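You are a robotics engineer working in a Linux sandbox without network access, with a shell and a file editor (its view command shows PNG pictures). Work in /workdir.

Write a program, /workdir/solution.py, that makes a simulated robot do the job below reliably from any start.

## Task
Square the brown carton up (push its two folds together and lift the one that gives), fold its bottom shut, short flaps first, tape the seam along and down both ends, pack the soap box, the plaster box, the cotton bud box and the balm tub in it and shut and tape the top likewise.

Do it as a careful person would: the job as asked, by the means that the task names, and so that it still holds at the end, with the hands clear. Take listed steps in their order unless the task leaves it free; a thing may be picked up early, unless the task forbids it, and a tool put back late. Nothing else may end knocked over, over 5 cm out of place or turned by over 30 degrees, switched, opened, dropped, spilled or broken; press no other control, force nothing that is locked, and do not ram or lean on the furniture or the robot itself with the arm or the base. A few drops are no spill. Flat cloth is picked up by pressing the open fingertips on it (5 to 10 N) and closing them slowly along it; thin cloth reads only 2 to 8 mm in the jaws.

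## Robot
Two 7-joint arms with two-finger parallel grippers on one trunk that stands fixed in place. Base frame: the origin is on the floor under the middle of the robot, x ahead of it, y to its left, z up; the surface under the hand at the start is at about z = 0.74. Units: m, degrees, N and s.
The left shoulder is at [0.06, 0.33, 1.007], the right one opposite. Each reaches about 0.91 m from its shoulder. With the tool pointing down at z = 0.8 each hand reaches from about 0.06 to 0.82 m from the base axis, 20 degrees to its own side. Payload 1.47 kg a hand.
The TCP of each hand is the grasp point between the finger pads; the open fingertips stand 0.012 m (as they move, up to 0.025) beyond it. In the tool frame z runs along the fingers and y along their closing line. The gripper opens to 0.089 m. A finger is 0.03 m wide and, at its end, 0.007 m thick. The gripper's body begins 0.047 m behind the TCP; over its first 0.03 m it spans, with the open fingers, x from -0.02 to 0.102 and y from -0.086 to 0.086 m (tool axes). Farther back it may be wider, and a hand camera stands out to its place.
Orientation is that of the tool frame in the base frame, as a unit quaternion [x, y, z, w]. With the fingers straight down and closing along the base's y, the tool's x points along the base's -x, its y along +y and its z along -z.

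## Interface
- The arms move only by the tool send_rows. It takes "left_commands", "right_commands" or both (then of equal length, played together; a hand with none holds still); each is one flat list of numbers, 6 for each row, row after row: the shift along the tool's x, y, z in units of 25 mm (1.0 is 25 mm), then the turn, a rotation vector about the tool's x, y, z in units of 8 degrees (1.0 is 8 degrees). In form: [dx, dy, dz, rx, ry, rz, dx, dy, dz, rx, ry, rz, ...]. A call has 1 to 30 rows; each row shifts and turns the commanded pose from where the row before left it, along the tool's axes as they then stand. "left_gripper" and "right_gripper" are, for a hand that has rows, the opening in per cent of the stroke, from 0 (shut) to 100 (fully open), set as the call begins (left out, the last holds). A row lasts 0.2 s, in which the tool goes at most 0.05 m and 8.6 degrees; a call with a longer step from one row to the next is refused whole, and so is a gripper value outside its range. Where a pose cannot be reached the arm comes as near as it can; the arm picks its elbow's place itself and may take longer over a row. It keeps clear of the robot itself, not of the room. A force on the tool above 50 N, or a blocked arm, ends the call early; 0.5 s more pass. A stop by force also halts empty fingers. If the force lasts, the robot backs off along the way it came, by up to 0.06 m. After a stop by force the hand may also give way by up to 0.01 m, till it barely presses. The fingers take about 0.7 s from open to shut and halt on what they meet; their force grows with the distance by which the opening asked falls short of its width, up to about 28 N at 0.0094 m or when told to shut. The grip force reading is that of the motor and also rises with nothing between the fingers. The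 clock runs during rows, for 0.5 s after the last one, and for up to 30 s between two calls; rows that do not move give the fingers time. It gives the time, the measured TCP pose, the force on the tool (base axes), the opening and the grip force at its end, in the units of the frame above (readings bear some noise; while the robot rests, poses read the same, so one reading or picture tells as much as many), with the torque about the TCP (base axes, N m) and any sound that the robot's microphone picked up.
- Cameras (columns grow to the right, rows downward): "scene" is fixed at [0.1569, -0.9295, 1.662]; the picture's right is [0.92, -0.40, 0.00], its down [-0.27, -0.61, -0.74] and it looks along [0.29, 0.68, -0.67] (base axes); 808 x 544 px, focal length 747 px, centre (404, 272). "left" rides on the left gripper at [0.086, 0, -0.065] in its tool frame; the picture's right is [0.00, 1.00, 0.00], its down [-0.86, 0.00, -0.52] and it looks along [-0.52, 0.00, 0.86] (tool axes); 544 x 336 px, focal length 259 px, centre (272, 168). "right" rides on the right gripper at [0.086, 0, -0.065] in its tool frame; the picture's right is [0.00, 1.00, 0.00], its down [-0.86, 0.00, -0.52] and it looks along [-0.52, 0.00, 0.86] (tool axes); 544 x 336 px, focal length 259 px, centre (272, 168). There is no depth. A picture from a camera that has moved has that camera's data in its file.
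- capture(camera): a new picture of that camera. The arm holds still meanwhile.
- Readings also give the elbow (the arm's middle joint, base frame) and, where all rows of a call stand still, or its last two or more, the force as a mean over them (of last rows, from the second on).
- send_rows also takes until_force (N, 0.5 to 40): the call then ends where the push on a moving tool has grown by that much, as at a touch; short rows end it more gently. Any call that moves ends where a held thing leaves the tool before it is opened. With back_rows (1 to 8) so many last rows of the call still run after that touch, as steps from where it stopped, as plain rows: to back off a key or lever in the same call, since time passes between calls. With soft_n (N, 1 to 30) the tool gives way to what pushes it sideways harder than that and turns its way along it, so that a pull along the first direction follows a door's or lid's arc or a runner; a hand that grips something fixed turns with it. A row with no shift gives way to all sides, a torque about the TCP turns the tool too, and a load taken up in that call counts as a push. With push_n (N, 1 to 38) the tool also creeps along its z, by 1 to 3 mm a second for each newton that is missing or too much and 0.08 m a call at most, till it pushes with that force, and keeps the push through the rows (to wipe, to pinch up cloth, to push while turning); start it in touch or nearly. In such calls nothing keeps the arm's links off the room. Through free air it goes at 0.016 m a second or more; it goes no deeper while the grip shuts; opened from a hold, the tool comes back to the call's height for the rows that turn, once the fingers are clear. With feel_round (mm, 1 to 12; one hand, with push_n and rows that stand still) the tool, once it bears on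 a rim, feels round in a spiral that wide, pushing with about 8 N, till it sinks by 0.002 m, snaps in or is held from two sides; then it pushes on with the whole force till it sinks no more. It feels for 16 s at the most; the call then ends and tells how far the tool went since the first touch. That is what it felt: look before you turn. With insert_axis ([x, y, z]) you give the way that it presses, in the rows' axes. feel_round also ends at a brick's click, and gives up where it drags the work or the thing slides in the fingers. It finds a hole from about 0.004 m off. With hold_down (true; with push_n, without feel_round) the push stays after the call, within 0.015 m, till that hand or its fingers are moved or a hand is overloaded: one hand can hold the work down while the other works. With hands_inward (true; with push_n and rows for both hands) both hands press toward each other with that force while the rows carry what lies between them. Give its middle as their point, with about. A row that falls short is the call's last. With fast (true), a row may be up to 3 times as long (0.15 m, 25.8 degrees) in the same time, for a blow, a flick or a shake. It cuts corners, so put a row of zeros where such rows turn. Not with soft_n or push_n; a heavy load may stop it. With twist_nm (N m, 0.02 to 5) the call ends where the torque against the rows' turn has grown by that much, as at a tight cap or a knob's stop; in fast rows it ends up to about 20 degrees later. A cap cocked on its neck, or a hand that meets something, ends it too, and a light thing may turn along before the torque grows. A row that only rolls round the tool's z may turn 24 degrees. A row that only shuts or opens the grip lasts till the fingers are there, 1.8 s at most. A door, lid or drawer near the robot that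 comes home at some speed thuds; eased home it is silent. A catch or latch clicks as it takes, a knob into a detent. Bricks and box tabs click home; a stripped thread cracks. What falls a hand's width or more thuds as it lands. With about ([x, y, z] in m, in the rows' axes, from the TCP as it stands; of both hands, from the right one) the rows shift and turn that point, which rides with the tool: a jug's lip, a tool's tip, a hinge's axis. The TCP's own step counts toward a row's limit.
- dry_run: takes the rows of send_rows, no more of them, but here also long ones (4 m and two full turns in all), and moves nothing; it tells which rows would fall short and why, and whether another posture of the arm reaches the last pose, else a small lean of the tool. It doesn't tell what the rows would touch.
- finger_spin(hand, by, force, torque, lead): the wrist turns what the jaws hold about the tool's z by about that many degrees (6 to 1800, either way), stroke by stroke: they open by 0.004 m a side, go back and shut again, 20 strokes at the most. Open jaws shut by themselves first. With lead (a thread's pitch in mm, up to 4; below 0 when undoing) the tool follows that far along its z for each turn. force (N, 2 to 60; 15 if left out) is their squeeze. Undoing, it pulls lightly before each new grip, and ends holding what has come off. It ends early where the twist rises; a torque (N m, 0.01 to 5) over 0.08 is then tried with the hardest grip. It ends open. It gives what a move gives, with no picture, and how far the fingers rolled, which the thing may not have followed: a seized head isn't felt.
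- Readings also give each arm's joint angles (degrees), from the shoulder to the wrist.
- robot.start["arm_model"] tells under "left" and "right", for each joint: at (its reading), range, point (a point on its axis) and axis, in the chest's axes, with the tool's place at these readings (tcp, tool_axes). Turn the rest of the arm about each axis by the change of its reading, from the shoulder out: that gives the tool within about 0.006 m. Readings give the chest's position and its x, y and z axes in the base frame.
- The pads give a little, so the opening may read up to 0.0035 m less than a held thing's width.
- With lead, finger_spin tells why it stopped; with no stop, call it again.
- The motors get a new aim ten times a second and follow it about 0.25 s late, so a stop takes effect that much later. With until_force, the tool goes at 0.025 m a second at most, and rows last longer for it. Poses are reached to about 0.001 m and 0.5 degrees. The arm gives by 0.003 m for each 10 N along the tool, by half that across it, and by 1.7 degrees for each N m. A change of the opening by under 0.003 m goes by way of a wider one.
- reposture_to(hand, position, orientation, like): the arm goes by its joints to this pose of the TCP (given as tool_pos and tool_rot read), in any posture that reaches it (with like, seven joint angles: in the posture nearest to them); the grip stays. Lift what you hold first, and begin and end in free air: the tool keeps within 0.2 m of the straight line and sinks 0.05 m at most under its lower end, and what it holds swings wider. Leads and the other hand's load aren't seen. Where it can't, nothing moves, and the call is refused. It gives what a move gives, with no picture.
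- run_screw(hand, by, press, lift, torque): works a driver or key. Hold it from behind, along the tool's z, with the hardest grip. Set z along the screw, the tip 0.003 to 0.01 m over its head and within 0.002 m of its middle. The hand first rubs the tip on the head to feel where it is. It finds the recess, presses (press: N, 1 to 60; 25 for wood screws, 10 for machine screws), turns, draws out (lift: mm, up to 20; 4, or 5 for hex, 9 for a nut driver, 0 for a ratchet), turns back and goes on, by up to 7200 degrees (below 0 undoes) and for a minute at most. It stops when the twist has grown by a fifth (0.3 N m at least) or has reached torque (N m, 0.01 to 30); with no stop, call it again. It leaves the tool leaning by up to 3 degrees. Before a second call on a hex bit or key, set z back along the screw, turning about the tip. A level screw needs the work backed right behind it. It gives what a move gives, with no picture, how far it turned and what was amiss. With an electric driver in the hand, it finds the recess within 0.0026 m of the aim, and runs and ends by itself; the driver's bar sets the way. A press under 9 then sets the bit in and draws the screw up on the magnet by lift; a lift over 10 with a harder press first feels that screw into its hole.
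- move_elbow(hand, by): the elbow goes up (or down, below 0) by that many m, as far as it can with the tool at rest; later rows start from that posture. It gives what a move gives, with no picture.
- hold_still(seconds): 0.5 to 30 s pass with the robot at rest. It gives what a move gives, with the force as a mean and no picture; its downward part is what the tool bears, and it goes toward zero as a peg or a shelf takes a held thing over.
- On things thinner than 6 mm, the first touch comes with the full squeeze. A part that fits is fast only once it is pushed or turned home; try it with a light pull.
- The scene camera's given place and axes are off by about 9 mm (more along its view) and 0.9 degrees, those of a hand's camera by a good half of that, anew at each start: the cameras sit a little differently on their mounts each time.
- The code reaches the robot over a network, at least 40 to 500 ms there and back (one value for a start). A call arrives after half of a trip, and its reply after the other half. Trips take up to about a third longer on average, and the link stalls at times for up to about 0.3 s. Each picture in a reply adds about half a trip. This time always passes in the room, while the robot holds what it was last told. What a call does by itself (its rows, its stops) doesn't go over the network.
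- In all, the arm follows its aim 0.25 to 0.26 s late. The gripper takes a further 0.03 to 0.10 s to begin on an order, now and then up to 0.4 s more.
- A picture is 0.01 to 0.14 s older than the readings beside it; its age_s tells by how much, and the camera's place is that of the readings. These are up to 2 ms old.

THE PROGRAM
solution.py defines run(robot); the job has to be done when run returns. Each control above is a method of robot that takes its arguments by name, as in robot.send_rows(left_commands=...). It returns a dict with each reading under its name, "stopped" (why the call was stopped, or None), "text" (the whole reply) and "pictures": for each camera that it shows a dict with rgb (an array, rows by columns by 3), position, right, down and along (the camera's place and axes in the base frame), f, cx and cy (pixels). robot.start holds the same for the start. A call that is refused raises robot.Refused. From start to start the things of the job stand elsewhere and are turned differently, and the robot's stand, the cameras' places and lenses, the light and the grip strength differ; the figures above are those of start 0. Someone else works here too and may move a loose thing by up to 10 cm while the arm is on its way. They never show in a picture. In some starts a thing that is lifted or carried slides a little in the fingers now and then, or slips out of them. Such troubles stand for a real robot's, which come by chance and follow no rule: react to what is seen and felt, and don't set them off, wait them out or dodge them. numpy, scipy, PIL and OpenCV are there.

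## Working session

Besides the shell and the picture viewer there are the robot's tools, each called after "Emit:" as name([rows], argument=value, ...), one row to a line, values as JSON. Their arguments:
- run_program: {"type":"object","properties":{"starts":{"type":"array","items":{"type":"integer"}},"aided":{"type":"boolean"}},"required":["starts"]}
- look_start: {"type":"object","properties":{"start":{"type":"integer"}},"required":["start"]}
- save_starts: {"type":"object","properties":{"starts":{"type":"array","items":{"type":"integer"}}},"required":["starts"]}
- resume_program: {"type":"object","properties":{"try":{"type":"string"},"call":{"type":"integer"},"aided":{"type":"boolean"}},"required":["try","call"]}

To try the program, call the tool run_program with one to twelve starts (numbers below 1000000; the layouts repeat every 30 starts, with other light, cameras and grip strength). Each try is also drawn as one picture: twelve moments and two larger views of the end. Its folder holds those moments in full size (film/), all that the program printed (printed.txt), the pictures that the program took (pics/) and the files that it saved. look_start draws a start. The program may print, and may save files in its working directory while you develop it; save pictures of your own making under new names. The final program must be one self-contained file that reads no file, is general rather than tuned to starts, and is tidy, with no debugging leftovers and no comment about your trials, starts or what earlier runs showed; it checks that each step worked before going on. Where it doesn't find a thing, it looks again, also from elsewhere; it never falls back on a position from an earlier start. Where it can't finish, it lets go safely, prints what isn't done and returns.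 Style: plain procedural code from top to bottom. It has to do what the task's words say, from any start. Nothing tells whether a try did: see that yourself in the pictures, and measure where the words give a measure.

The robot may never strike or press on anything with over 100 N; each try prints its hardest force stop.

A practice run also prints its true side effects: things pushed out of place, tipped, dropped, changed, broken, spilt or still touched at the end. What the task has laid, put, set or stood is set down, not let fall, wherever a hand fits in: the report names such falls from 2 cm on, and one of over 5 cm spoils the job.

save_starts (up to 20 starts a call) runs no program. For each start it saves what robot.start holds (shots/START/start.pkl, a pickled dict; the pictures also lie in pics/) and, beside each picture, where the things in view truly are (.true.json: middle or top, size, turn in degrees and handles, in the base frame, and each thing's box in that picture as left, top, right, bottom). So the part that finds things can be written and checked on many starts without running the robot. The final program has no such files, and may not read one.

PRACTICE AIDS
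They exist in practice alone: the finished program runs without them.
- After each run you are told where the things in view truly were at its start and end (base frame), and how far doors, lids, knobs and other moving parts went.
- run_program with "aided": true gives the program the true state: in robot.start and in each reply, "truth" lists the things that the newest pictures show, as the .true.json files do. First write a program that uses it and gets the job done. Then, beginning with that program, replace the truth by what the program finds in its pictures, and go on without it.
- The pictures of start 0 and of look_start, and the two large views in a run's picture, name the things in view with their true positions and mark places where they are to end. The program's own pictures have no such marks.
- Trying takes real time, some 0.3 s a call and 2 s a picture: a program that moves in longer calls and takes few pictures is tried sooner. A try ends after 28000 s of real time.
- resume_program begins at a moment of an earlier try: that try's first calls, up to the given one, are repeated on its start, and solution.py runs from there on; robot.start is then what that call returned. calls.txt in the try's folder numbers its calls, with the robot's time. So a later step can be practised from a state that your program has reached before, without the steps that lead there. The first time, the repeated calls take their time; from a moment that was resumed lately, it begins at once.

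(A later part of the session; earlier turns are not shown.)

Emit:
run_program(starts=[1,2,9,10,20,22,23,27], aided=true)

```text
start 1: the program ran to its end; ended at 173 s after 79 calls; force stops 0; side effects: none; picture: runs/047_start1/film.png
truly, at the start (base frame, m): brown carton middle [0.371, -0.055, 0.742], turned -90.0 degrees; soap box middle [0.554, 0.271, 0.761], turned 85.0 degrees; brown carton inside top [0.326, -0.055, 0.818], turned -90.0 degrees; plaster box middle [0.563, 0.361, 0.759], turned 85.0 degrees; cotton bud box middle [0.433, 0.283, 0.763], turned 85.0 degrees; balm tub middle [0.442, 0.373, 0.762], turned 85.0 degrees; brown carton front top flap middle [0.46, -0.055, 0.742], turned to 0.0 degrees (shut 90.0, open 0.0); brown carton left top flap middle [0.456, -0.02, 0.748], turned to 0.0 degrees (shut 90.0, open 0.0); brown carton back top flap middle [0.46, -0.205, 0.751], turned to 0.0 degrees (shut 90.0, open 0.0); goods board middle [0.497, 0.322, 0.744], turned 85.0 degrees; brown carton left wall middle [0.371, -0.02, 0.748], turned to 2.0 degrees (shut 90.0, open 0.0); brown carton back wall middle [0.371, -0.205, 0.751], turned to 178.0 degrees (shut 90.0, open 0.0); brown carton right top flap middle [0.456, -0.24, 0.744], turned to -0.0 degrees (shut 90.0, open 0.0); leaflet middle [0.705, -0.127, 0.873], turned -95.0 degrees; brown carton right wall middle [0.371, -0.24, 0.744], turned to 2.0 degrees (shut 90.0, open 0.0); brown carton left bottom flap middle [0.286, -0.02, 0.748], turned to 0.0 degrees (shut 90.0, open 0.0)
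truly, at the end (base frame, m): brown carton middle [0.365, -0.134, 0.866], turned -90.0 degrees; soap box middle [0.554, 0.271, 0.761], turned 85.0 degrees; brown carton inside top [0.442, -0.133, 0.911], turned -90.0 degrees; plaster box middle [0.563, 0.361, 0.759], turned 85.0 degrees; cotton bud box middle [0.433, 0.283, 0.763], turned 85.0 degrees; balm tub middle [0.442, 0.373, 0.762], turned 85.0 degrees; brown carton left bottom flap middle [0.441, -0.061, 0.916], turned to 85.2 degrees (shut 90.0, open 0.0); brown carton back bottom flap middle [0.519, -0.135, 0.955], turned to 0.0 degrees (shut 90.0, open 0.0); brown carton right bottom flap middle [0.443, -0.208, 0.916], turned to 86.5 degrees (shut 90.0, open 0.0); brown carton left wall middle [0.442, -0.023, 0.866], turned to 89.0 degrees (shut 90.0, open 0.0); brown carton front bottom flap middle [0.365, -0.134, 0.955], turned to 0.1 degrees (shut 90.0, open 0.0); brown carton right wall middle [0.443, -0.246, 0.866], turned to 89.0 degrees (shut 90.0, open 0.0); brown carton back wall middle [0.519, -0.135, 0.866], turned to 91.0 degrees (shut 90.0, open 0.0); brown carton left top flap middle [0.442, -0.023, 0.782], turned to -0.0 degrees (shut 90.0, open 0.0); brown carton right top flap middle [0.442, -0.246, 0.782], turned to 0.0 degrees (shut 90.0, open 0.0); brown carton back top flap middle [0.518, -0.135, 0.778], turned to 0.9 degrees (shut 90.0, open 0.0)
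truly, parts that move: brown carton front top flap turns from 90 (shut) to 0 (open) degrees: 0 at the start, 0 to 0.9 on the way, 0.6 at the end; brown carton left top flap turns from 90 (shut) to 0 (open) degrees: 0 at the start, 0 to 0 on the way, -0 at the end; brown carton back top flap turns from 90 (shut) to 0 (open) degrees: 0 at the start, 0 to 0.9 on the way, 0.9 at the end; brown carton left wall turns from 90 (shut) to 0 (open) degrees: 2 at the start, 2 to 135 on the way, 89 at the end; brown carton back wall turns from 90 (shut) to 0 (open) degrees: 178 at the start, 45 to 178 on the way, 91 at the end; brown carton right top flap turns from 90 (shut) to 0 (open) degrees: -0 at the start, -0 to -0 on the way, 0 at the end; brown carton right wall turns from 90 (shut) to 0 (open) degrees: 2 at the start, 2 to 135 on the way, 89 at the end; brown carton left bottom flap turns from 90 (shut) to 0 (open) degrees: 0 at the start, 0 to 140.6 on the way, 85.2 at the end
Traceback (most recent call last):
  File "solution.py", line 803, in run
    try: _run(_Proxy(robot,_SRC,_N))
         ~~~~^^^^^^^^^^^^^^^^^^^^^^^
  File "solution.py", line 730, in run
    shut_and_tape()
    ~~~~~~~~~~~~~^^
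  File "solution.py", line 716, in shut_and_tape
    fold_long_flaps()
    ~~~~~~~~~~~~~~~^^
  File "solution.py", line 482, in fold_long_flaps
    swing("right", shifted(hovering(S["box"])["right"], Z * 0.03 - Y * 0.05), CAMERA_OUT)
    ~~~~~^^^^^^^^^^^^^^^^^^^^^^^^^^^^^^^^^^^^^^^^^^^^^^^^^^^^^^^^^^^^^^^^^^^^^^^^^^^^^^^^
  File "solution.py", line 252, in swing
    raise Trouble("the arm met something")
<run_path>.Trouble: the arm met something

calls 79

start 2: the program ran to its end; ended at 409 s after 218 calls; force stops 0; side effects: carton left top is still touched; carton right top is still touched; picture: runs/047_start2/film.png
truly, at the start (base frame, m): brown carton middle [0.421, -0.055, 0.742], turned -90.0 degrees; soap box middle [0.441, 0.28, 0.761], turned 59.0 degrees; brown carton inside top [0.376, -0.055, 0.818], turned -90.0 degrees; plaster box middle [0.488, 0.357, 0.759], turned 59.0 degrees; cotton bud box middle [0.337, 0.344, 0.763], turned 59.0 degrees; balm tub middle [0.383, 0.421, 0.762], turned 59.0 degrees; brown carton left wall middle [0.421, -0.02, 0.748], turned to 2.0 degrees (shut 90.0, open 0.0); brown carton left bottom flap middle [0.336, -0.02, 0.748], turned to 0.0 degrees (shut 90.0, open 0.0); brown carton front bottom flap middle [0.332, -0.055, 0.742], turned to 0.0 degrees (shut 90.0, open 0.0); goods board middle [0.411, 0.351, 0.744], turned 59.0 degrees; brown carton back wall middle [0.421, -0.205, 0.751], turned to 178.0 degrees (shut 90.0, open 0.0); brown carton back bottom flap middle [0.332, -0.205, 0.751], turned to 0.0 degrees (shut 90.0, open 0.0); brown carton left top flap middle [0.506, -0.02, 0.748], turned to 0.0 degrees (shut 90.0, open 0.0); brown carton front top flap middle [0.51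, -0.055, 0.742], turned to 0.0 degrees (shut 90.0, open 0.0); brown carton right wall middle [0.421, -0.24, 0.744], turned to 2.0 degrees (shut 90.0, open 0.0); brown carton right bottom flap middle [0.336, -0.24, 0.744], turned to -0.0 degrees (shut 90.0, open 0.0)
truly, at the end (base frame, m): brown carton middle [0.452, -0.083, 0.792], turned -91.0 degrees; brown carton left wall middle [0.42, 0.026, 0.862], turned to 87.9 degrees (shut 90.0, open 0.0); brown carton right wall middle [0.417, -0.197, 0.86], turned to 87.9 degrees (shut 90.0, open 0.0); brown carton left top flap middle [0.497, 0.025, 0.899], turned to -0.0 degrees (shut 90.0, open 0.0); brown carton right top flap middle [0.494, -0.199, 0.897], turned to 0.0 degrees (shut 90.0, open 0.0); brown carton right bottom flap middle [0.375, -0.158, 0.841], turned to 89.9 degrees (shut 90.0, open 0.0); brown carton back wall middle [0.385, -0.089, 0.93], turned to 92.1 degrees (shut 90.0, open 0.0); brown carton back top flap middle [0.465, -0.09, 0.968], turned to 1.3 degrees (shut 90.0, open 0.0); brown carton back bottom flap middle [0.356, -0.087, 0.874], turned to 90.2 degrees (shut 90.0, open 0.0); brown carton front bottom flap middle [0.39, -0.082, 0.804], turned to 90.3 degrees (shut 90.0, open 0.0); brown carton front top flap middle [0.532, -0.084, 0.831], turned to 0.4 degrees (shut 90.0, open 0.0); red tape gun middle [0.502, -0.461, 0.769], turned 4.0 degrees; goods board middle [0.411, 0.351, 0.744], turned 59.0 degrees; leaflet middle [0.795, -0.18, 0.873], turned -93.0 degrees
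truly, parts that move: brown carton left wall turns from 90 (shut) to 0 (open) degrees: 2 at the start, 2 to 135 on the way, 87.9 at the end; brown carton left bottom flap turns from 90 (shut) to 0 (open) degrees: 0 at the start, 0 to 141.7 on the way, 89.9 at the end; brown carton front bottom flap turns from 90 (shut) to 0 (open) degrees: 0 at the start, 0 to 90.3 on the way, 90.3 at the end; brown carton back wall turns from 90 (shut) to 0 (open) degrees: 178 at the start, 45 to 178 on the way, 92.1 at the end; brown carton back bottom flap turns from 90 (shut) to 0 (open) degrees: 0 at the start, 0 to 90.3 on the way, 90.2 at the end; brown carton left top flap turns from 90 (shut) to 0 (open) degrees: 0 at the start, 0 to 0 on the way, -0 at the end; brown carton front top flap turns from 90 (shut) to 0 (open) degrees: 0 at the start, -2.2 to 1.3 on the way, 0.4 at the end; brown carton right wall turns from 90 (shut) to 0 (open) degrees: 2 at the start, 2 to 135 on the way, 87.9 at the end
), span(0, 1, 0.05))
    ~~~~~^^^^^^^^^^^^^^^^^^^^^^^^^^^^^^^^^^^^^^^^^^^^^^^^^^^^^^^^^^^^^^^^^^^^^^^^^^^^^^^^^^^^^^^^^^^^^^^^^^^^^^^^^^^^^^^^^^^^^^^^^^
  File "solution.py", line 223, in sweep
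    return play({hand: [poses[hand] for poses in stations] for hand in stations[0]}, widths, **options)
  File "solution.py", line 188, in play
    note(S["robot"].send_rows(**call))
         ~~~~~~~~~~~~~~~~~~~~^^^^^^^^
  File "solution.py", line 778, in call
    if isinstance(rep,tuple): dbg('#%d'%s.i,where,'REFUSED',rep[1]); raise s.Refused(rep[1])
                                                                     ^^^^^^^^^^^^^^^^^^^^^^^
Refused: row 1 steps farther than a row can; nothing moved

calls 218

start 9: the program ran to its end; ended at 478 s after 219 calls; force stops 0; side effects: carton right is still touched; carton left is still touched; picture: runs/047_start9/film.png
truly, at the start (base frame, m): brown carton middle [0.521, -0.055, 0.742], turned -90.0 degrees; soap box middle [0.576, 0.418, 0.761], turned -125.0 degrees; brown carton inside top [0.476, -0.055, 0.818], turned -90.0 degrees; plaster box middle [0.524, 0.345, 0.759], turned -125.0 degrees; cotton bud box middle [0.675, 0.347, 0.763], turned -125.0 degrees; balm tub middle [0.623, 0.274, 0.762], turned -125.0 degrees; brown carton back bottom flap middle [0.432, -0.205, 0.751], turned to 0.0 degrees (shut 90.0, open 0.0); brown carton front bottom flap middle [0.432, -0.055, 0.742], turned to 0.0 degrees (shut 90.0, open 0.0); brown carton left bottom flap middle [0.436, -0.02, 0.748], turned to 0.0 degrees (shut 90.0, open 0.0); brown carton back wall middle [0.521, -0.205, 0.751], turned to 178.0 degrees (shut 90.0, open 0.0); brown carton left wall middle [0.521, -0.02, 0.748], turned to 2.0 degrees (shut 90.0, open 0.0); brown carton right bottom flap middle [0.436, -0.24, 0.744], turned to -0.0 degrees (shut 90.0, open 0.0); brown carton right wall middle [0.521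, -0.24, 0.744], turned to 2.0 degrees (shut 90.0, open 0.0); brown carton back top flap middle [0.61, -0.205, 0.751], turned to 0.0 degrees (shut 90.0, open 0.0); brown carton front top flap middle [0.61, -0.055, 0.742], turned to 0.0 degrees (shut 90.0, open 0.0); brown carton left top flap middle [0.606, -0.02, 0.748], turned to 0.0 degrees (shut 90.0, open 0.0)
truly, at the end (base frame, m): brown carton middle [0.403, -0.092, 0.768], turned -90.0 degrees; brown carton inside top [0.374, -0.089, 0.851], turned -90.0 degrees; cotton bud box middle [0.675, 0.347, 0.763], turned -125.0 degrees; brown carton right wall middle [0.417, -0.205, 0.847], turned to 87.5 degrees (shut 90.0, open 0.0); brown carton left wall middle [0.418, 0.019, 0.839], turned to 87.5 degrees (shut 90.0, open 0.0); brown carton right bottom flap middle [0.371, -0.166, 0.856], turned to 90.0 degrees (shut 90.0, open 0.0); brown carton right top flap middle [0.501, -0.205, 0.832], turned to 0.0 degrees (shut 90.0, open 0.0); brown carton left top flap middle [0.501, 0.018, 0.824], turned to -0.0 degrees (shut 90.0, open 0.0); brown carton back wall middle [0.432, -0.093, 0.919], turned to 92.5 degrees (shut 90.0, open 0.0); brown carton back bottom flap middle [0.375, -0.094, 0.89], turned to 90.2 degrees (shut 90.0, open 0.0); brown carton back top flap middle [0.519, -0.094, 0.902], turned to 1.3 degrees (shut 90.0, open 0.0); brown carton front bottom flap middle [0.361, -0.09, 0.814], turned to 90.3 degrees (shut 90.0, open 0.0); brown carton front top flap middle [0.491, -0.093, 0.752], turned to 0.9 degrees (shut 90.0, open 0.0); red tape gun middle [0.609, -0.474, 0.769], turned 13.0 degrees; goods board middle [0.601, 0.345, 0.744], turned -125.0 degrees; leaflet middle [0.848, -0.123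, 0.873], turned -81.0 degrees
truly, parts that move: brown carton back bottom flap turns from 90 (shut) to 0 (open) degrees: 0 at the start, 0 to 90.3 on the way, 90.2 at the end; brown carton front bottom flap turns from 90 (shut) to 0 (open) degrees: 0 at the start, 0 to 90.3 on the way, 90.3 at the end; brown carton left bottom flap turns from 90 (shut) to 0 (open) degrees: 0 at the start, 0 to 141.9 on the way, 90 at the end; brown carton back wall turns from 90 (shut) to 0 (open) degrees: 178 at the start, 45 to 178 on the way, 92.5 at the end; brown carton left wall turns from 90 (shut) to 0 (open) degrees: 2 at the start, 2 to 135 on the way, 87.5 at the end; brown carton right bottom flap turns from 90 (shut) to 0 (open) degrees: -0 at the start, -0 to 142.1 on the way, 90 at the end; brown carton right wall turns from 90 (shut) to 0 (open) degrees: 2 at the start, 2 to 135 on the way, 87.5 at the end; brown carton back top flap turns from 90 (shut) to 0 (open) degrees: 0 at the start, -0.1 to 3.7 on the way, 1.3 at the end
), span(0, 1, 0.05))
    ~~~~~^^^^^^^^^^^^^^^^^^^^^^^^^^^^^^^^^^^^^^^^^^^^^^^^^^^^^^^^^^^^^^^^^^^^^^^^^^^^^^^^^^^^^^^^^^^^^^^^^^^^^^^^^^^^^^^^^^^^^^^^^^
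  File "solution.py", line 223, in sweep
    return play({hand: [poses[hand] for poses in stations] for hand in stations[0]}, widths, **options)
  File "solution.py", line 188, in play
    note(S["robot"].send_rows(**call))
         ~~~~~~~~~~~~~~~~~~~~^^^^^^^^
  File "solution.py", line 778, in call
    if isinstance(rep,tuple): dbg('#%d'%s.i,where,'REFUSED',rep[1]); raise s.Refused(rep[1])
                                                                     ^^^^^^^^^^^^^^^^^^^^^^^
Refused: row 1 steps farther than a row can; nothing moved

calls 219

start 10: the program ran to its end; ended at 179 s after 77 calls; force stops 0; side effects: none; picture: runs/047_start10/film.png
truly, at the start (base frame, m): brown carton middle [0.371, -0.005, 0.742], turned -90.0 degrees; soap box middle [0.304, 0.429, 0.761], turned -89.0 degrees; brown carton inside top [0.326, -0.005, 0.818], turned -90.0 degrees; plaster box middle [0.306, 0.339, 0.759], turned -89.0 degrees; cotton bud box middle [0.426, 0.431, 0.763], turned -89.0 degrees; balm tub middle [0.428, 0.341, 0.762], turned -89.0 degrees; brown carton left top flap middle [0.456, 0.03, 0.748], turned to 0.0 degrees (shut 90.0, open 0.0); brown carton front top flap middle [0.46, -0.005, 0.742], turned to 0.0 degrees (shut 90.0, open 0.0); leaflet middle [0.718, -0.075, 0.873], turned -81.0 degrees; brown carton left wall middle [0.371, 0.03, 0.748], turned to 2.0 degrees (shut 90.0, open 0.0); brown carton back top flap middle [0.46, -0.155, 0.751], turned to 0.0 degrees (shut 90.0, open 0.0); brown carton right top flap middle [0.456, -0.19, 0.744], turned to -0.0 degrees (shut 90.0, open 0.0); brown carton back wall middle [0.371, -0.155, 0.751], turned to 178.0 degrees (shut 90.0, open 0.0); brown carton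 left bottom flap middle [0.286, 0.03, 0.748], turned to 0.0 degrees (shut 90.0, open 0.0); brown carton front bottom flap middle [0.282, -0.005, 0.742], turned to 0.0 degrees (shut 90.0, open 0.0); brown carton right wall middle [0.371, -0.19, 0.744], turned to 2.0 degrees (shut 90.0, open 0.0)
truly, at the end (base frame, m): brown carton middle [0.364, -0.132, 0.866], turned -90.0 degrees; soap box middle [0.304, 0.429, 0.761], turned -89.0 degrees; brown carton inside top [0.44, -0.132, 0.911], turned -90.0 degrees; plaster box middle [0.306, 0.339, 0.759], turned -89.0 degrees; cotton bud box middle [0.426, 0.431, 0.763], turned -89.0 degrees; balm tub middle [0.428, 0.341, 0.762], turned -89.0 degrees; brown carton left bottom flap middle [0.44, -0.06, 0.917], turned to 84.8 degrees (shut 90.0, open 0.0); brown carton back bottom flap middle [0.517, -0.135, 0.955], turned to 0.0 degrees (shut 90.0, open 0.0); brown carton left wall middle [0.441, -0.022, 0.866], turned to 88.9 degrees (shut 90.0, open 0.0); brown carton right bottom flap middle [0.441, -0.207, 0.916], turned to 85.9 degrees (shut 90.0, open 0.0); brown carton front bottom flap middle [0.364, -0.132, 0.955], turned to 0.1 degrees (shut 90.0, open 0.0); brown carton right wall middle [0.44, -0.245, 0.866], turned to 88.9 degrees (shut 90.0, open 0.0); brown carton back wall middle [0.517, -0.135, 0.866], turned to 91.1 degrees (shut 90.0, open 0.0); brown carton left top flap middle [0.441, -0.022, 0.782], turned to -0.0 degrees (shut 90.0, open 0.0); brown carton right top flap middle [0.44, -0.245, 0.782], turned to 0.0 degrees (shut 90.0, open 0.0); brown carton front top flap middle [0.364, -0.132, 0.778], turned to 0.8 degrees (shut 90.0, open 0.0)
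truly, parts that move: brown carton left top flap turns from 90 (shut) to 0 (open) degrees: 0 at the start, 0 to 0 on the way, -0 at the end; brown carton front top flap turns from 90 (shut) to 0 (open) degrees: 0 at the start, 0 to 0.8 on the way, 0.8 at the end; brown carton left wall turns from 90 (shut) to 0 (open) degrees: 2 at the start, 2 to 135 on the way, 88.9 at the end; brown carton back top flap turns from 90 (shut) to 0 (open) degrees: 0 at the start, 0 to 0.4 on the way, 0.4 at the end; brown carton right top flap turns from 90 (shut) to 0 (open) degrees: -0 at the start, -0 to -0 on the way, 0 at the end; brown carton back wall turns from 90 (shut) to 0 (open) degrees: 178 at the start, 45 to 178 on the way, 91.1 at the end; brown carton left bottom flap turns from 90 (shut) to 0 (open) degrees: 0 at the start, 0 to 139.9 on the way, 84.8 at the end; brown carton front bottom flap turns from 90 (shut) to 0 (open) degrees: 0 at the start, 0 to 0.1 on the way, 0.1 at the end
Traceback (most recent call last):
  File "solution.py", line 803, in run
    try: _run(_Proxy(robot,_SRC,_N))
         ~~~~^^^^^^^^^^^^^^^^^^^^^^^
  File "solution.py", line 730, in run
    shut_and_tape()
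    ~~~~~~~~~~~~~^^
  File "solution.py", line 716, in shut_and_tape
    fold_long_flaps()
    ~~~~~~~~~~~~~~~^^
  File "solution.py", line 482, in fold_long_flaps
    swing("right", shifted(hovering(S["box"])["right"], Z * 0.03 - Y * 0.05), CAMERA_OUT)
    ~~~~~^^^^^^^^^^^^^^^^^^^^^^^^^^^^^^^^^^^^^^^^^^^^^^^^^^^^^^^^^^^^^^^^^^^^^^^^^^^^^^^^
  File "solution.py", line 252, in swing
    raise Trouble("the arm met something")
<run_path>.Trouble: the arm met something

calls 77

start 20: the program ran to its end; ended at 216 s after 98 calls; force stops 0; side effects: carton back bottom is still touched; carton front bottom is still touched; picture: runs/047_start20/film.png
truly, at the start (base frame, m): brown carton middle [0.571, -0.055, 0.742], turned -90.0 degrees; soap box middle [0.581, 0.265, 0.761], turned 3.0 degrees; brown carton inside top [0.526, -0.055, 0.818], turned -90.0 degrees; plaster box middle [0.671, 0.271, 0.759], turned 3.0 degrees; cotton bud box middle [0.574, 0.387, 0.763], turned 3.0 degrees; balm tub middle [0.664, 0.392, 0.762], turned 3.0 degrees; brown carton back wall middle [0.571, -0.205, 0.751], turned to 178.0 degrees (shut 90.0, open 0.0); brown carton back bottom flap middle [0.482, -0.205, 0.751], turned to 0.0 degrees (shut 90.0, open 0.0); brown carton front bottom flap middle [0.482, -0.055, 0.742], turned to 0.0 degrees (shut 90.0, open 0.0); brown carton back top flap middle [0.66, -0.205, 0.751], turned to 0.0 degrees (shut 90.0, open 0.0); brown carton left wall middle [0.571, -0.02, 0.748], turned to 2.0 degrees (shut 90.0, open 0.0); brown carton left bottom flap middle [0.486, -0.02, 0.748], turned to 0.0 degrees (shut 90.0, open 0.0); brown carton front top flap middle [0.66, -0.055, 0.742], turned to 0.0 degrees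 (shut 90.0, open 0.0); brown carton left top flap middle [0.656, -0.02, 0.748], turned to 0.0 degrees (shut 90.0, open 0.0); leaflet middle [0.876, -0.118, 0.873], turned -100.0 degrees; red tape gun middle [0.581, -0.468, 0.769], turned 6.0 degrees
truly, at the end (base frame, m): brown carton middle [0.408, -0.12, 0.866], turned -97.0 degrees; soap box middle [0.581, 0.265, 0.761], turned 3.0 degrees; brown carton inside top [0.484, -0.129, 0.911], turned -97.0 degrees; plaster box middle [0.671, 0.271, 0.759], turned 3.0 degrees; cotton bud box middle [0.574, 0.387, 0.763], turned 3.0 degrees; balm tub middle [0.664, 0.392, 0.762], turned 3.0 degrees; brown carton back bottom flap middle [0.521, -0.14, 0.917], turned to 90.3 degrees (shut 90.0, open 0.0); brown carton right bottom flap middle [0.476, -0.205, 0.913], turned to 90.0 degrees (shut 90.0, open 0.0); brown carton front bottom flap middle [0.446, -0.124, 0.917], turned to 90.2 degrees (shut 90.0, open 0.0); brown carton left bottom flap middle [0.491, -0.059, 0.913], turned to 90.0 degrees (shut 90.0, open 0.0); brown carton back wall middle [0.559, -0.144, 0.866], turned to 92.6 degrees (shut 90.0, open 0.0); brown carton right wall middle [0.47, -0.243, 0.866], turned to 87.4 degrees (shut 90.0, open 0.0); brown carton left wall middle [0.497, -0.021, 0.866], turned to 87.4 degrees (shut 90.0, open 0.0); brown carton right top flap middle [0.47, -0.243, 0.781], turned to 0.0 degrees (shut 90.0, open 0.0); brown carton back top flap middle [0.557, -0.144, 0.778], turned to 3.1 degrees (shut 90.0, open 0.0); brown carton front top flap middle [0.406, -0.119, 0.778], turned to -2.0 degrees (shut 90.0, open 0.0)
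truly, parts that move: brown carton back wall turns from 90 (shut) to 0 (open) degrees: 178 at the start, 45 to 178 on the way, 92.6 at the end; brown carton back bottom flap turns from 90 (shut) to 0 (open) degrees: 0 at the start, 0 to 90.3 on the way, 90.3 at the end; brown carton front bottom flap turns from 90 (shut) to 0 (open) degrees: 0 at the start, 0 to 90.2 on the way, 90.2 at the end; brown carton back top flap turns from 90 (shut) to 0 (open) degrees: 0 at the start, 0 to 3.1 on the way, 3.1 at the end; brown carton left wall turns from 90 (shut) to 0 (open) degrees: 2 at the start, 2 to 135 on the way, 87.4 at the end; brown carton left bottom flap turns from 90 (shut) to 0 (open) degrees: 0 at the start, 0 to 142.3 on the way, 90 at the end; brown carton front top flap turns from 90 (shut) to 0 (open) degrees: 0 at the start, -2.1 to 1.3 on the way, -2 at the end; brown carton left top flap turns from 90 (shut) to 0 (open) degrees: 0 at the start, 0 to 0 on the way, -0 at the end
Traceback (most recent call last):
  File "solution.py", line 803, in run
    try: _run(_Proxy(robot,_SRC,_N))
         ~~~~^^^^^^^^^^^^^^^^^^^^^^^
  File "solution.py", line 730, in run
    shut_and_tape()
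    ~~~~~~~~~~~~~^^
  File "solution.py", line 717, in shut_and_tape
    take_gun()
    ~~~~~~~~^^
  File "solution.py", line 513, in take_gun
    gun = see_gun()
  File "solution.py", line 291, in see_gun
    g=photos(['right']).get('red tape gun') or photos(['scene'])['red tape gun']; return np.array(g['centre']),turn(Z,g['yaw'])
                                               ~~~~~~~~~~~~~~~~~^^^^^^^^^^^^^^^^
KeyError: 'red tape gun'

calls 98

start 22: the program ran to its end; ended at 216 s after 97 calls; force stops 0; side effects: carton back bottom is still touched; carton front bottom is still touched; picture: runs/047_start22/film.png
truly, at the start (base frame, m): brown carton middle [0.571, 0.045, 0.742], turned -90.0 degrees; soap box middle [0.524, 0.355, 0.761], turned -90.0 degrees; brown carton inside top [0.526, 0.045, 0.818], turned -90.0 degrees; plaster box middle [0.524, 0.265, 0.759], turned -90.0 degrees; cotton bud box middle [0.646, 0.355, 0.763], turned -90.0 degrees; balm tub middle [0.646, 0.265, 0.762], turned -90.0 degrees; brown carton back bottom flap middle [0.482, -0.105, 0.751], turned to 0.0 degrees (shut 90.0, open 0.0); brown carton right bottom flap middle [0.486, -0.14, 0.744], turned to -0.0 degrees (shut 90.0, open 0.0); brown carton back wall middle [0.571, -0.105, 0.751], turned to 178.0 degrees (shut 90.0, open 0.0); brown carton right wall middle [0.571, -0.14, 0.744], turned to 2.0 degrees (shut 90.0, open 0.0); brown carton front bottom flap middle [0.482, 0.045, 0.742], turned to 0.0 degrees (shut 90.0, open 0.0); brown carton left bottom flap middle [0.486, 0.08, 0.748], turned to 0.0 degrees (shut 90.0, open 0.0); brown carton back top flap middle [0.66, -0.105, 0.751], turned to 0.0 degrees (shut 90.0, open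 0.0); brown carton right top flap middle [0.656, -0.14, 0.744], turned to -0.0 degrees (shut 90.0, open 0.0); brown carton left wall middle [0.571, 0.08, 0.748], turned to 2.0 degrees (shut 90.0, open 0.0); brown carton front top flap middle [0.66, 0.045, 0.742], turned to 0.0 degrees (shut 90.0, open 0.0)
truly, at the end (base frame, m): brown carton middle [0.407, -0.099, 0.866], turned -95.0 degrees; soap box middle [0.524, 0.355, 0.761], turned -90.0 degrees; brown carton inside top [0.483, -0.106, 0.911], turned -95.0 degrees; plaster box middle [0.524, 0.265, 0.759], turned -90.0 degrees; cotton bud box middle [0.646, 0.355, 0.763], turned -90.0 degrees; balm tub middle [0.646, 0.265, 0.762], turned -90.0 degrees; brown carton back bottom flap middle [0.521, -0.115, 0.917], turned to 90.3 degrees (shut 90.0, open 0.0); brown carton right bottom flap middle [0.477, -0.182, 0.913], turned to 90.0 degrees (shut 90.0, open 0.0); brown carton front bottom flap middle [0.445, -0.103, 0.917], turned to 90.3 degrees (shut 90.0, open 0.0); brown carton left bottom flap middle [0.489, -0.035, 0.913], turned to 90.0 degrees (shut 90.0, open 0.0); brown carton back wall middle [0.559, -0.119, 0.866], turned to 92.0 degrees (shut 90.0, open 0.0); brown carton right wall middle [0.472, -0.22, 0.866], turned to 88.0 degrees (shut 90.0, open 0.0); brown carton left wall middle [0.493, 0.003, 0.866], turned to 88.0 degrees (shut 90.0, open 0.0); brown carton right top flap middle [0.472, -0.22, 0.781], turned to 0.0 degrees (shut 90.0, open 0.0); brown carton back top flap middle [0.556, -0.118, 0.778], turned to 4.0 degrees (shut 90.0, open 0.0); brown carton front top flap middle [0.405, -0.099, 0.778], turned to -2.1 degrees (shut 90.0, open 0.0)
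truly, parts that move: brown carton back bottom flap turns from 90 (shut) to 0 (open) degrees: 0 at the start, 0 to 90.3 on the way, 90.3 at the end; brown carton right bottom flap turns from 90 (shut) to 0 (open) degrees: -0 at the start, -0 to 143 on the way, 90 at the end; brown carton back wall turns from 90 (shut) to 0 (open) degrees: 178 at the start, 45 to 178 on the way, 92 at the end; brown carton right wall turns from 90 (shut) to 0 (open) degrees: 2 at the start, 2 to 135 on the way, 88 at the end; brown carton front bottom flap turns from 90 (shut) to 0 (open) degrees: 0 at the start, 0 to 90.3 on the way, 90.3 at the end; brown carton left bottom flap turns from 90 (shut) to 0 (open) degrees: 0 at the start, 0 to 141.9 on the way, 90 at the end; brown carton back top flap turns from 90 (shut) to 0 (open) degrees: 0 at the start, 0 to 4.1 on the way, 4 at the end; brown carton right top flap turns from 90 (shut) to 0 (open) degrees: -0 at the start, -0 to -0 on the way, 0 at the end
Traceback (most recent call last):
  File "solution.py", line 803, in run
    try: _run(_Proxy(robot,_SRC,_N))
         ~~~~^^^^^^^^^^^^^^^^^^^^^^^
  File "solution.py", line 730, in run
    shut_and_tape()
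    ~~~~~~~~~~~~~^^
  File "solution.py", line 717, in shut_and_tape
    take_gun()
    ~~~~~~~~^^
  File "solution.py", line 513, in take_gun
    gun = see_gun()
  File "solution.py", line 291, in see_gun
    g=photos(['right']).get('red tape gun') or photos(['scene'])['red tape gun']; return np.array(g['centre']),turn(Z,g['yaw'])
                                               ~~~~~~~~~~~~~~~~~^^^^^^^^^^^^^^^^
KeyError: 'red tape gun'

calls 97

start 23: the program ran to its end; ended at 199 s after 97 calls; force stops 0; side effects: carton back bottom is still touched; carton front bottom is still touched; picture: runs/047_start23/film.png
truly, at the start (base frame, m): brown carton middle [0.568, -0.004, 0.742], turned -89.0 degrees; soap box middle [0.751, 0.345, 0.761], turned 99.0 degrees; brown carton inside top [0.523, -0.005, 0.818], turned -89.0 degrees; plaster box middle [0.737, 0.434, 0.759], turned 99.0 degrees; cotton bud box middle [0.631, 0.325, 0.763], turned 99.0 degrees; balm tub middle [0.616, 0.414, 0.762], turned 99.0 degrees; brown carton back bottom flap middle [0.481, -0.156, 0.751], turned to 0.0 degrees (shut 90.0, open 0.0); brown carton front bottom flap middle [0.479, -0.006, 0.742], turned to 0.0 degrees (shut 90.0, open 0.0); brown carton left bottom flap middle [0.483, 0.03, 0.748], turned to 0.0 degrees (shut 90.0, open 0.0); brown carton right bottom flap middle [0.486, -0.191, 0.744], turned to -0.0 degrees (shut 90.0, open 0.0); brown carton back wall middle [0.57, -0.154, 0.751], turned to 178.0 degrees (shut 90.0, open 0.0); brown carton left wall middle [0.567, 0.031, 0.748], turned to 2.0 degrees (shut 90.0, open 0.0); brown carton right wall middle [0.571, -0.19, 0.744], turned to 2.0 degrees (shut 90.0, open 0.0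); brown carton back top flap middle [0.659, -0.153, 0.751], turned to 0.0 degrees (shut 90.0, open 0.0); goods board middle [0.683, 0.379, 0.744], turned 99.0 degrees; brown carton front top flap middle [0.657, -0.003, 0.742], turned to 0.0 degrees (shut 90.0, open 0.0)
truly, at the end (base frame, m): brown carton middle [0.398, -0.126, 0.866], turned -93.0 degrees; soap box middle [0.751, 0.345, 0.761], turned 99.0 degrees; brown carton inside top [0.475, -0.131, 0.911], turned -93.0 degrees; plaster box middle [0.737, 0.434, 0.759], turned 99.0 degrees; cotton bud box middle [0.631, 0.325, 0.763], turned 99.0 degrees; balm tub middle [0.616, 0.414, 0.762], turned 99.0 degrees; brown carton back bottom flap middle [0.513, -0.139, 0.917], turned to 90.3 degrees (shut 90.0, open 0.0); brown carton right bottom flap middle [0.472, -0.207, 0.913], turned to 90.0 degrees (shut 90.0, open 0.0); brown carton front bottom flap middle [0.436, -0.128, 0.917], turned to 90.3 degrees (shut 90.0, open 0.0); brown carton left bottom flap middle [0.478, -0.06, 0.913], turned to 90.0 degrees (shut 90.0, open 0.0); brown carton back wall middle [0.551, -0.141, 0.866], turned to 92.4 degrees (shut 90.0, open 0.0); brown carton right wall middle [0.468, -0.245, 0.866], turned to 87.6 degrees (shut 90.0, open 0.0); brown carton left wall middle [0.481, -0.022, 0.866], turned to 87.6 degrees (shut 90.0, open 0.0); brown carton back top flap middle [0.548, -0.141, 0.778], turned to 4.3 degrees (shut 90.0, open 0.0); brown carton right top flap middle [0.468, -0.245, 0.781], turned to 0.0 degrees (shut 90.0, open 0.0); brown carton front top flap middle [0.397, -0.126, 0.778], turned to -2.1 degrees (shut 90.0, open 0.0)
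truly, parts that move: brown carton back bottom flap turns from 90 (shut) to 0 (open) degrees: 0 at the start, 0 to 90.3 on the way, 90.3 at the end; brown carton front bottom flap turns from 90 (shut) to 0 (open) degrees: 0 at the start, 0 to 90.3 on the way, 90.3 at the end; brown carton left bottom flap turns from 90 (shut) to 0 (open) degrees: 0 at the start, 0 to 142 on the way, 90 at the end; brown carton right bottom flap turns from 90 (shut) to 0 (open) degrees: -0 at the start, -0 to 141.3 on the way, 90 at the end; brown carton back wall turns from 90 (shut) to 0 (open) degrees: 178 at the start, 45 to 178 on the way, 92.4 at the end; brown carton left wall turns from 90 (shut) to 0 (open) degrees: 2 at the start, 2 to 135 on the way, 87.6 at the end; brown carton right wall turns from 90 (shut) to 0 (open) degrees: 2 at the start, 2 to 135 on the way, 87.6 at the end; brown carton back top flap turns from 90 (shut) to 0 (open) degrees: 0 at the start, 0 to 4.4 on the way, 4.3 at the end
Traceback (most recent call last):
  File "solution.py", line 803, in run
    try: _run(_Proxy(robot,_SRC,_N))
         ~~~~^^^^^^^^^^^^^^^^^^^^^^^
  File "solution.py", line 730, in run
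    shut_and_tape()
    ~~~~~~~~~~~~~^^
  File "solution.py", line 717, in shut_and_tape
    take_gun()
    ~~~~~~~~^^
  File "solution.py", line 513, in take_gun
    gun = see_gun()
  File "solution.py", line 291, in see_gun
    g=photos(['right']).get('red tape gun') or photos(['scene'])['red tape gun']; return np.array(g['centre']),turn(Z,g['yaw'])
                                               ~~~~~~~~~~~~~~~~~^^^^^^^^^^^^^^^^
KeyError: 'red tape gun'

calls 97

start 27: the program ran to its end; ended at 254 s after 111 calls; force stops 0; side effects: carton back bottom is still touched; carton front bottom is still touched; picture: runs/047_start27/film.png
truly, at the start (base frame, m): soap box middle [0.482, 0.336, 0.761], turned 69.0 degrees; brown carton inside top [0.376, -0.005, 0.818], turned -90.0 degrees; plaster box middle [0.514, 0.42, 0.759], turned 69.0 degrees; cotton bud box middle [0.368, 0.379, 0.763], turned 69.0 degrees; balm tub middle [0.401, 0.463, 0.762], turned 69.0 degrees; goods board middle [0.44, 0.4, 0.744], turned 69.0 degrees; brown carton left top flap middle [0.506, 0.03, 0.748], turned to 0.0 degrees (shut 90.0, open 0.0); brown carton front top flap middle [0.51, -0.005, 0.742], turned to 0.0 degrees (shut 90.0, open 0.0); brown carton left wall middle [0.421, 0.03, 0.748], turned to 2.0 degrees (shut 90.0, open 0.0); brown carton left bottom flap middle [0.336, 0.03, 0.748], turned to 0.0 degrees (shut 90.0, open 0.0); brown carton back top flap middle [0.51, -0.155, 0.751], turned to 0.0 degrees (shut 90.0, open 0.0); brown carton front bottom flap middle [0.332, -0.005, 0.742], turned to 0.0 degrees (shut 90.0, open 0.0); brown carton back wall middle [0.421, -0.155, 0.751], turned to 178.0 degrees (shut 90.0, open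 0.0); brown carton right top flap middle [0.506, -0.19, 0.744], turned to -0.0 degrees (shut 90.0, open 0.0); brown carton right wall middle [0.421, -0.19, 0.744], turned to 2.0 degrees (shut 90.0, open 0.0); brown carton back bottom flap middle [0.332, -0.155, 0.751], turned to 0.0 degrees (shut 90.0, open 0.0)
truly, at the end (base frame, m): brown carton middle [0.361, -0.125, 0.866], turned -93.0 degrees; soap box middle [0.482, 0.336, 0.761], turned 69.0 degrees; brown carton inside top [0.438, -0.129, 0.911], turned -93.0 degrees; plaster box middle [0.514, 0.42, 0.759], turned 69.0 degrees; cotton bud box middle [0.368, 0.379, 0.763], turned 69.0 degrees; balm tub middle [0.401, 0.463, 0.762], turned 69.0 degrees; brown carton back bottom flap middle [0.476, -0.138, 0.917], turned to 90.3 degrees (shut 90.0, open 0.0); brown carton right bottom flap middle [0.435, -0.206, 0.913], turned to 90.0 degrees (shut 90.0, open 0.0); brown carton front bottom flap middle [0.399, -0.127, 0.917], turned to 90.3 degrees (shut 90.0, open 0.0); brown carton left bottom flap middle [0.441, -0.059, 0.913], turned to 90.0 degrees (shut 90.0, open 0.0); brown carton back wall middle [0.514, -0.14, 0.866], turned to 92.5 degrees (shut 90.0, open 0.0); brown carton right wall middle [0.431, -0.244, 0.866], turned to 87.5 degrees (shut 90.0, open 0.0); brown carton left wall middle [0.444, -0.021, 0.866], turned to 87.5 degrees (shut 90.0, open 0.0); brown carton right top flap middle [0.431, -0.244, 0.781], turned to 0.0 degrees (shut 90.0, open 0.0); brown carton back top flap middle [0.512, -0.14, 0.778], turned to 3.4 degrees (shut 90.0, open 0.0); brown carton front top flap middle [0.361, -0.125, 0.778], turned to -0.9 degrees (shut 90.0, open 0.0)
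truly, parts that move: brown carton left top flap turns from 90 (shut) to 0 (open) degrees: 0 at the start, 0 to 0 on the way, -0 at the end; brown carton front top flap turns from 90 (shut) to 0 (open) degrees: 0 at the start, -2.8 to 0.6 on the way, -0.9 at the end; brown carton left wall turns from 90 (shut) to 0 (open) degrees: 2 at the start, 2 to 135 on the way, 87.5 at the end; brown carton left bottom flap turns from 90 (shut) to 0 (open) degrees: 0 at the start, 0 to 142 on the way, 90 at the end; brown carton back top flap turns from 90 (shut) to 0 (open) degrees: 0 at the start, 0 to 4.3 on the way, 3.4 at the end; brown carton front bottom flap turns from 90 (shut) to 0 (open) degrees: 0 at the start, -1.5 to 90.3 on the way, 90.3 at the end; brown carton back wall turns from 90 (shut) to 0 (open) degrees: 178 at the start, 45 to 178 on the way, 92.5 at the end; brown carton right top flap turns from 90 (shut) to 0 (open) degrees: -0 at the start, -0 to -0 on the way, 0 at the end
Proxy(robot,_SRC,_N))
         ~~~~^^^^^^^^^^^^^^^^^^^^^^^
  File "solution.py", line 730, in run
    shut_and_tape()
    ~~~~~~~~~~~~~^^
  File "solution.py", line 718, in shut_and_tape
    tape_seam()
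    ~~~~~~~~~^^
  File "solution.py", line 605, in tape_seam
    go(gun_at(box, s, height, lean, aside), step=0.03, spin=5)
    ~~^^^^^^^^^^^^^^^^^^^^^^^^^^^^^^^^^^^^^^^^^^^^^^^^^^^^^^^^
  File "solution.py", line 217, in go
    return play({hand: between(S[hand], pose, int(np.ceil(rows))) for hand, pose in targets.items()}, widths, **options)
  File "solution.py", line 199, in play
    raise Trouble("a thing slipped out of the fingers")
<run_path>.Trouble: a thing slipped out of the fingers

calls 111
```

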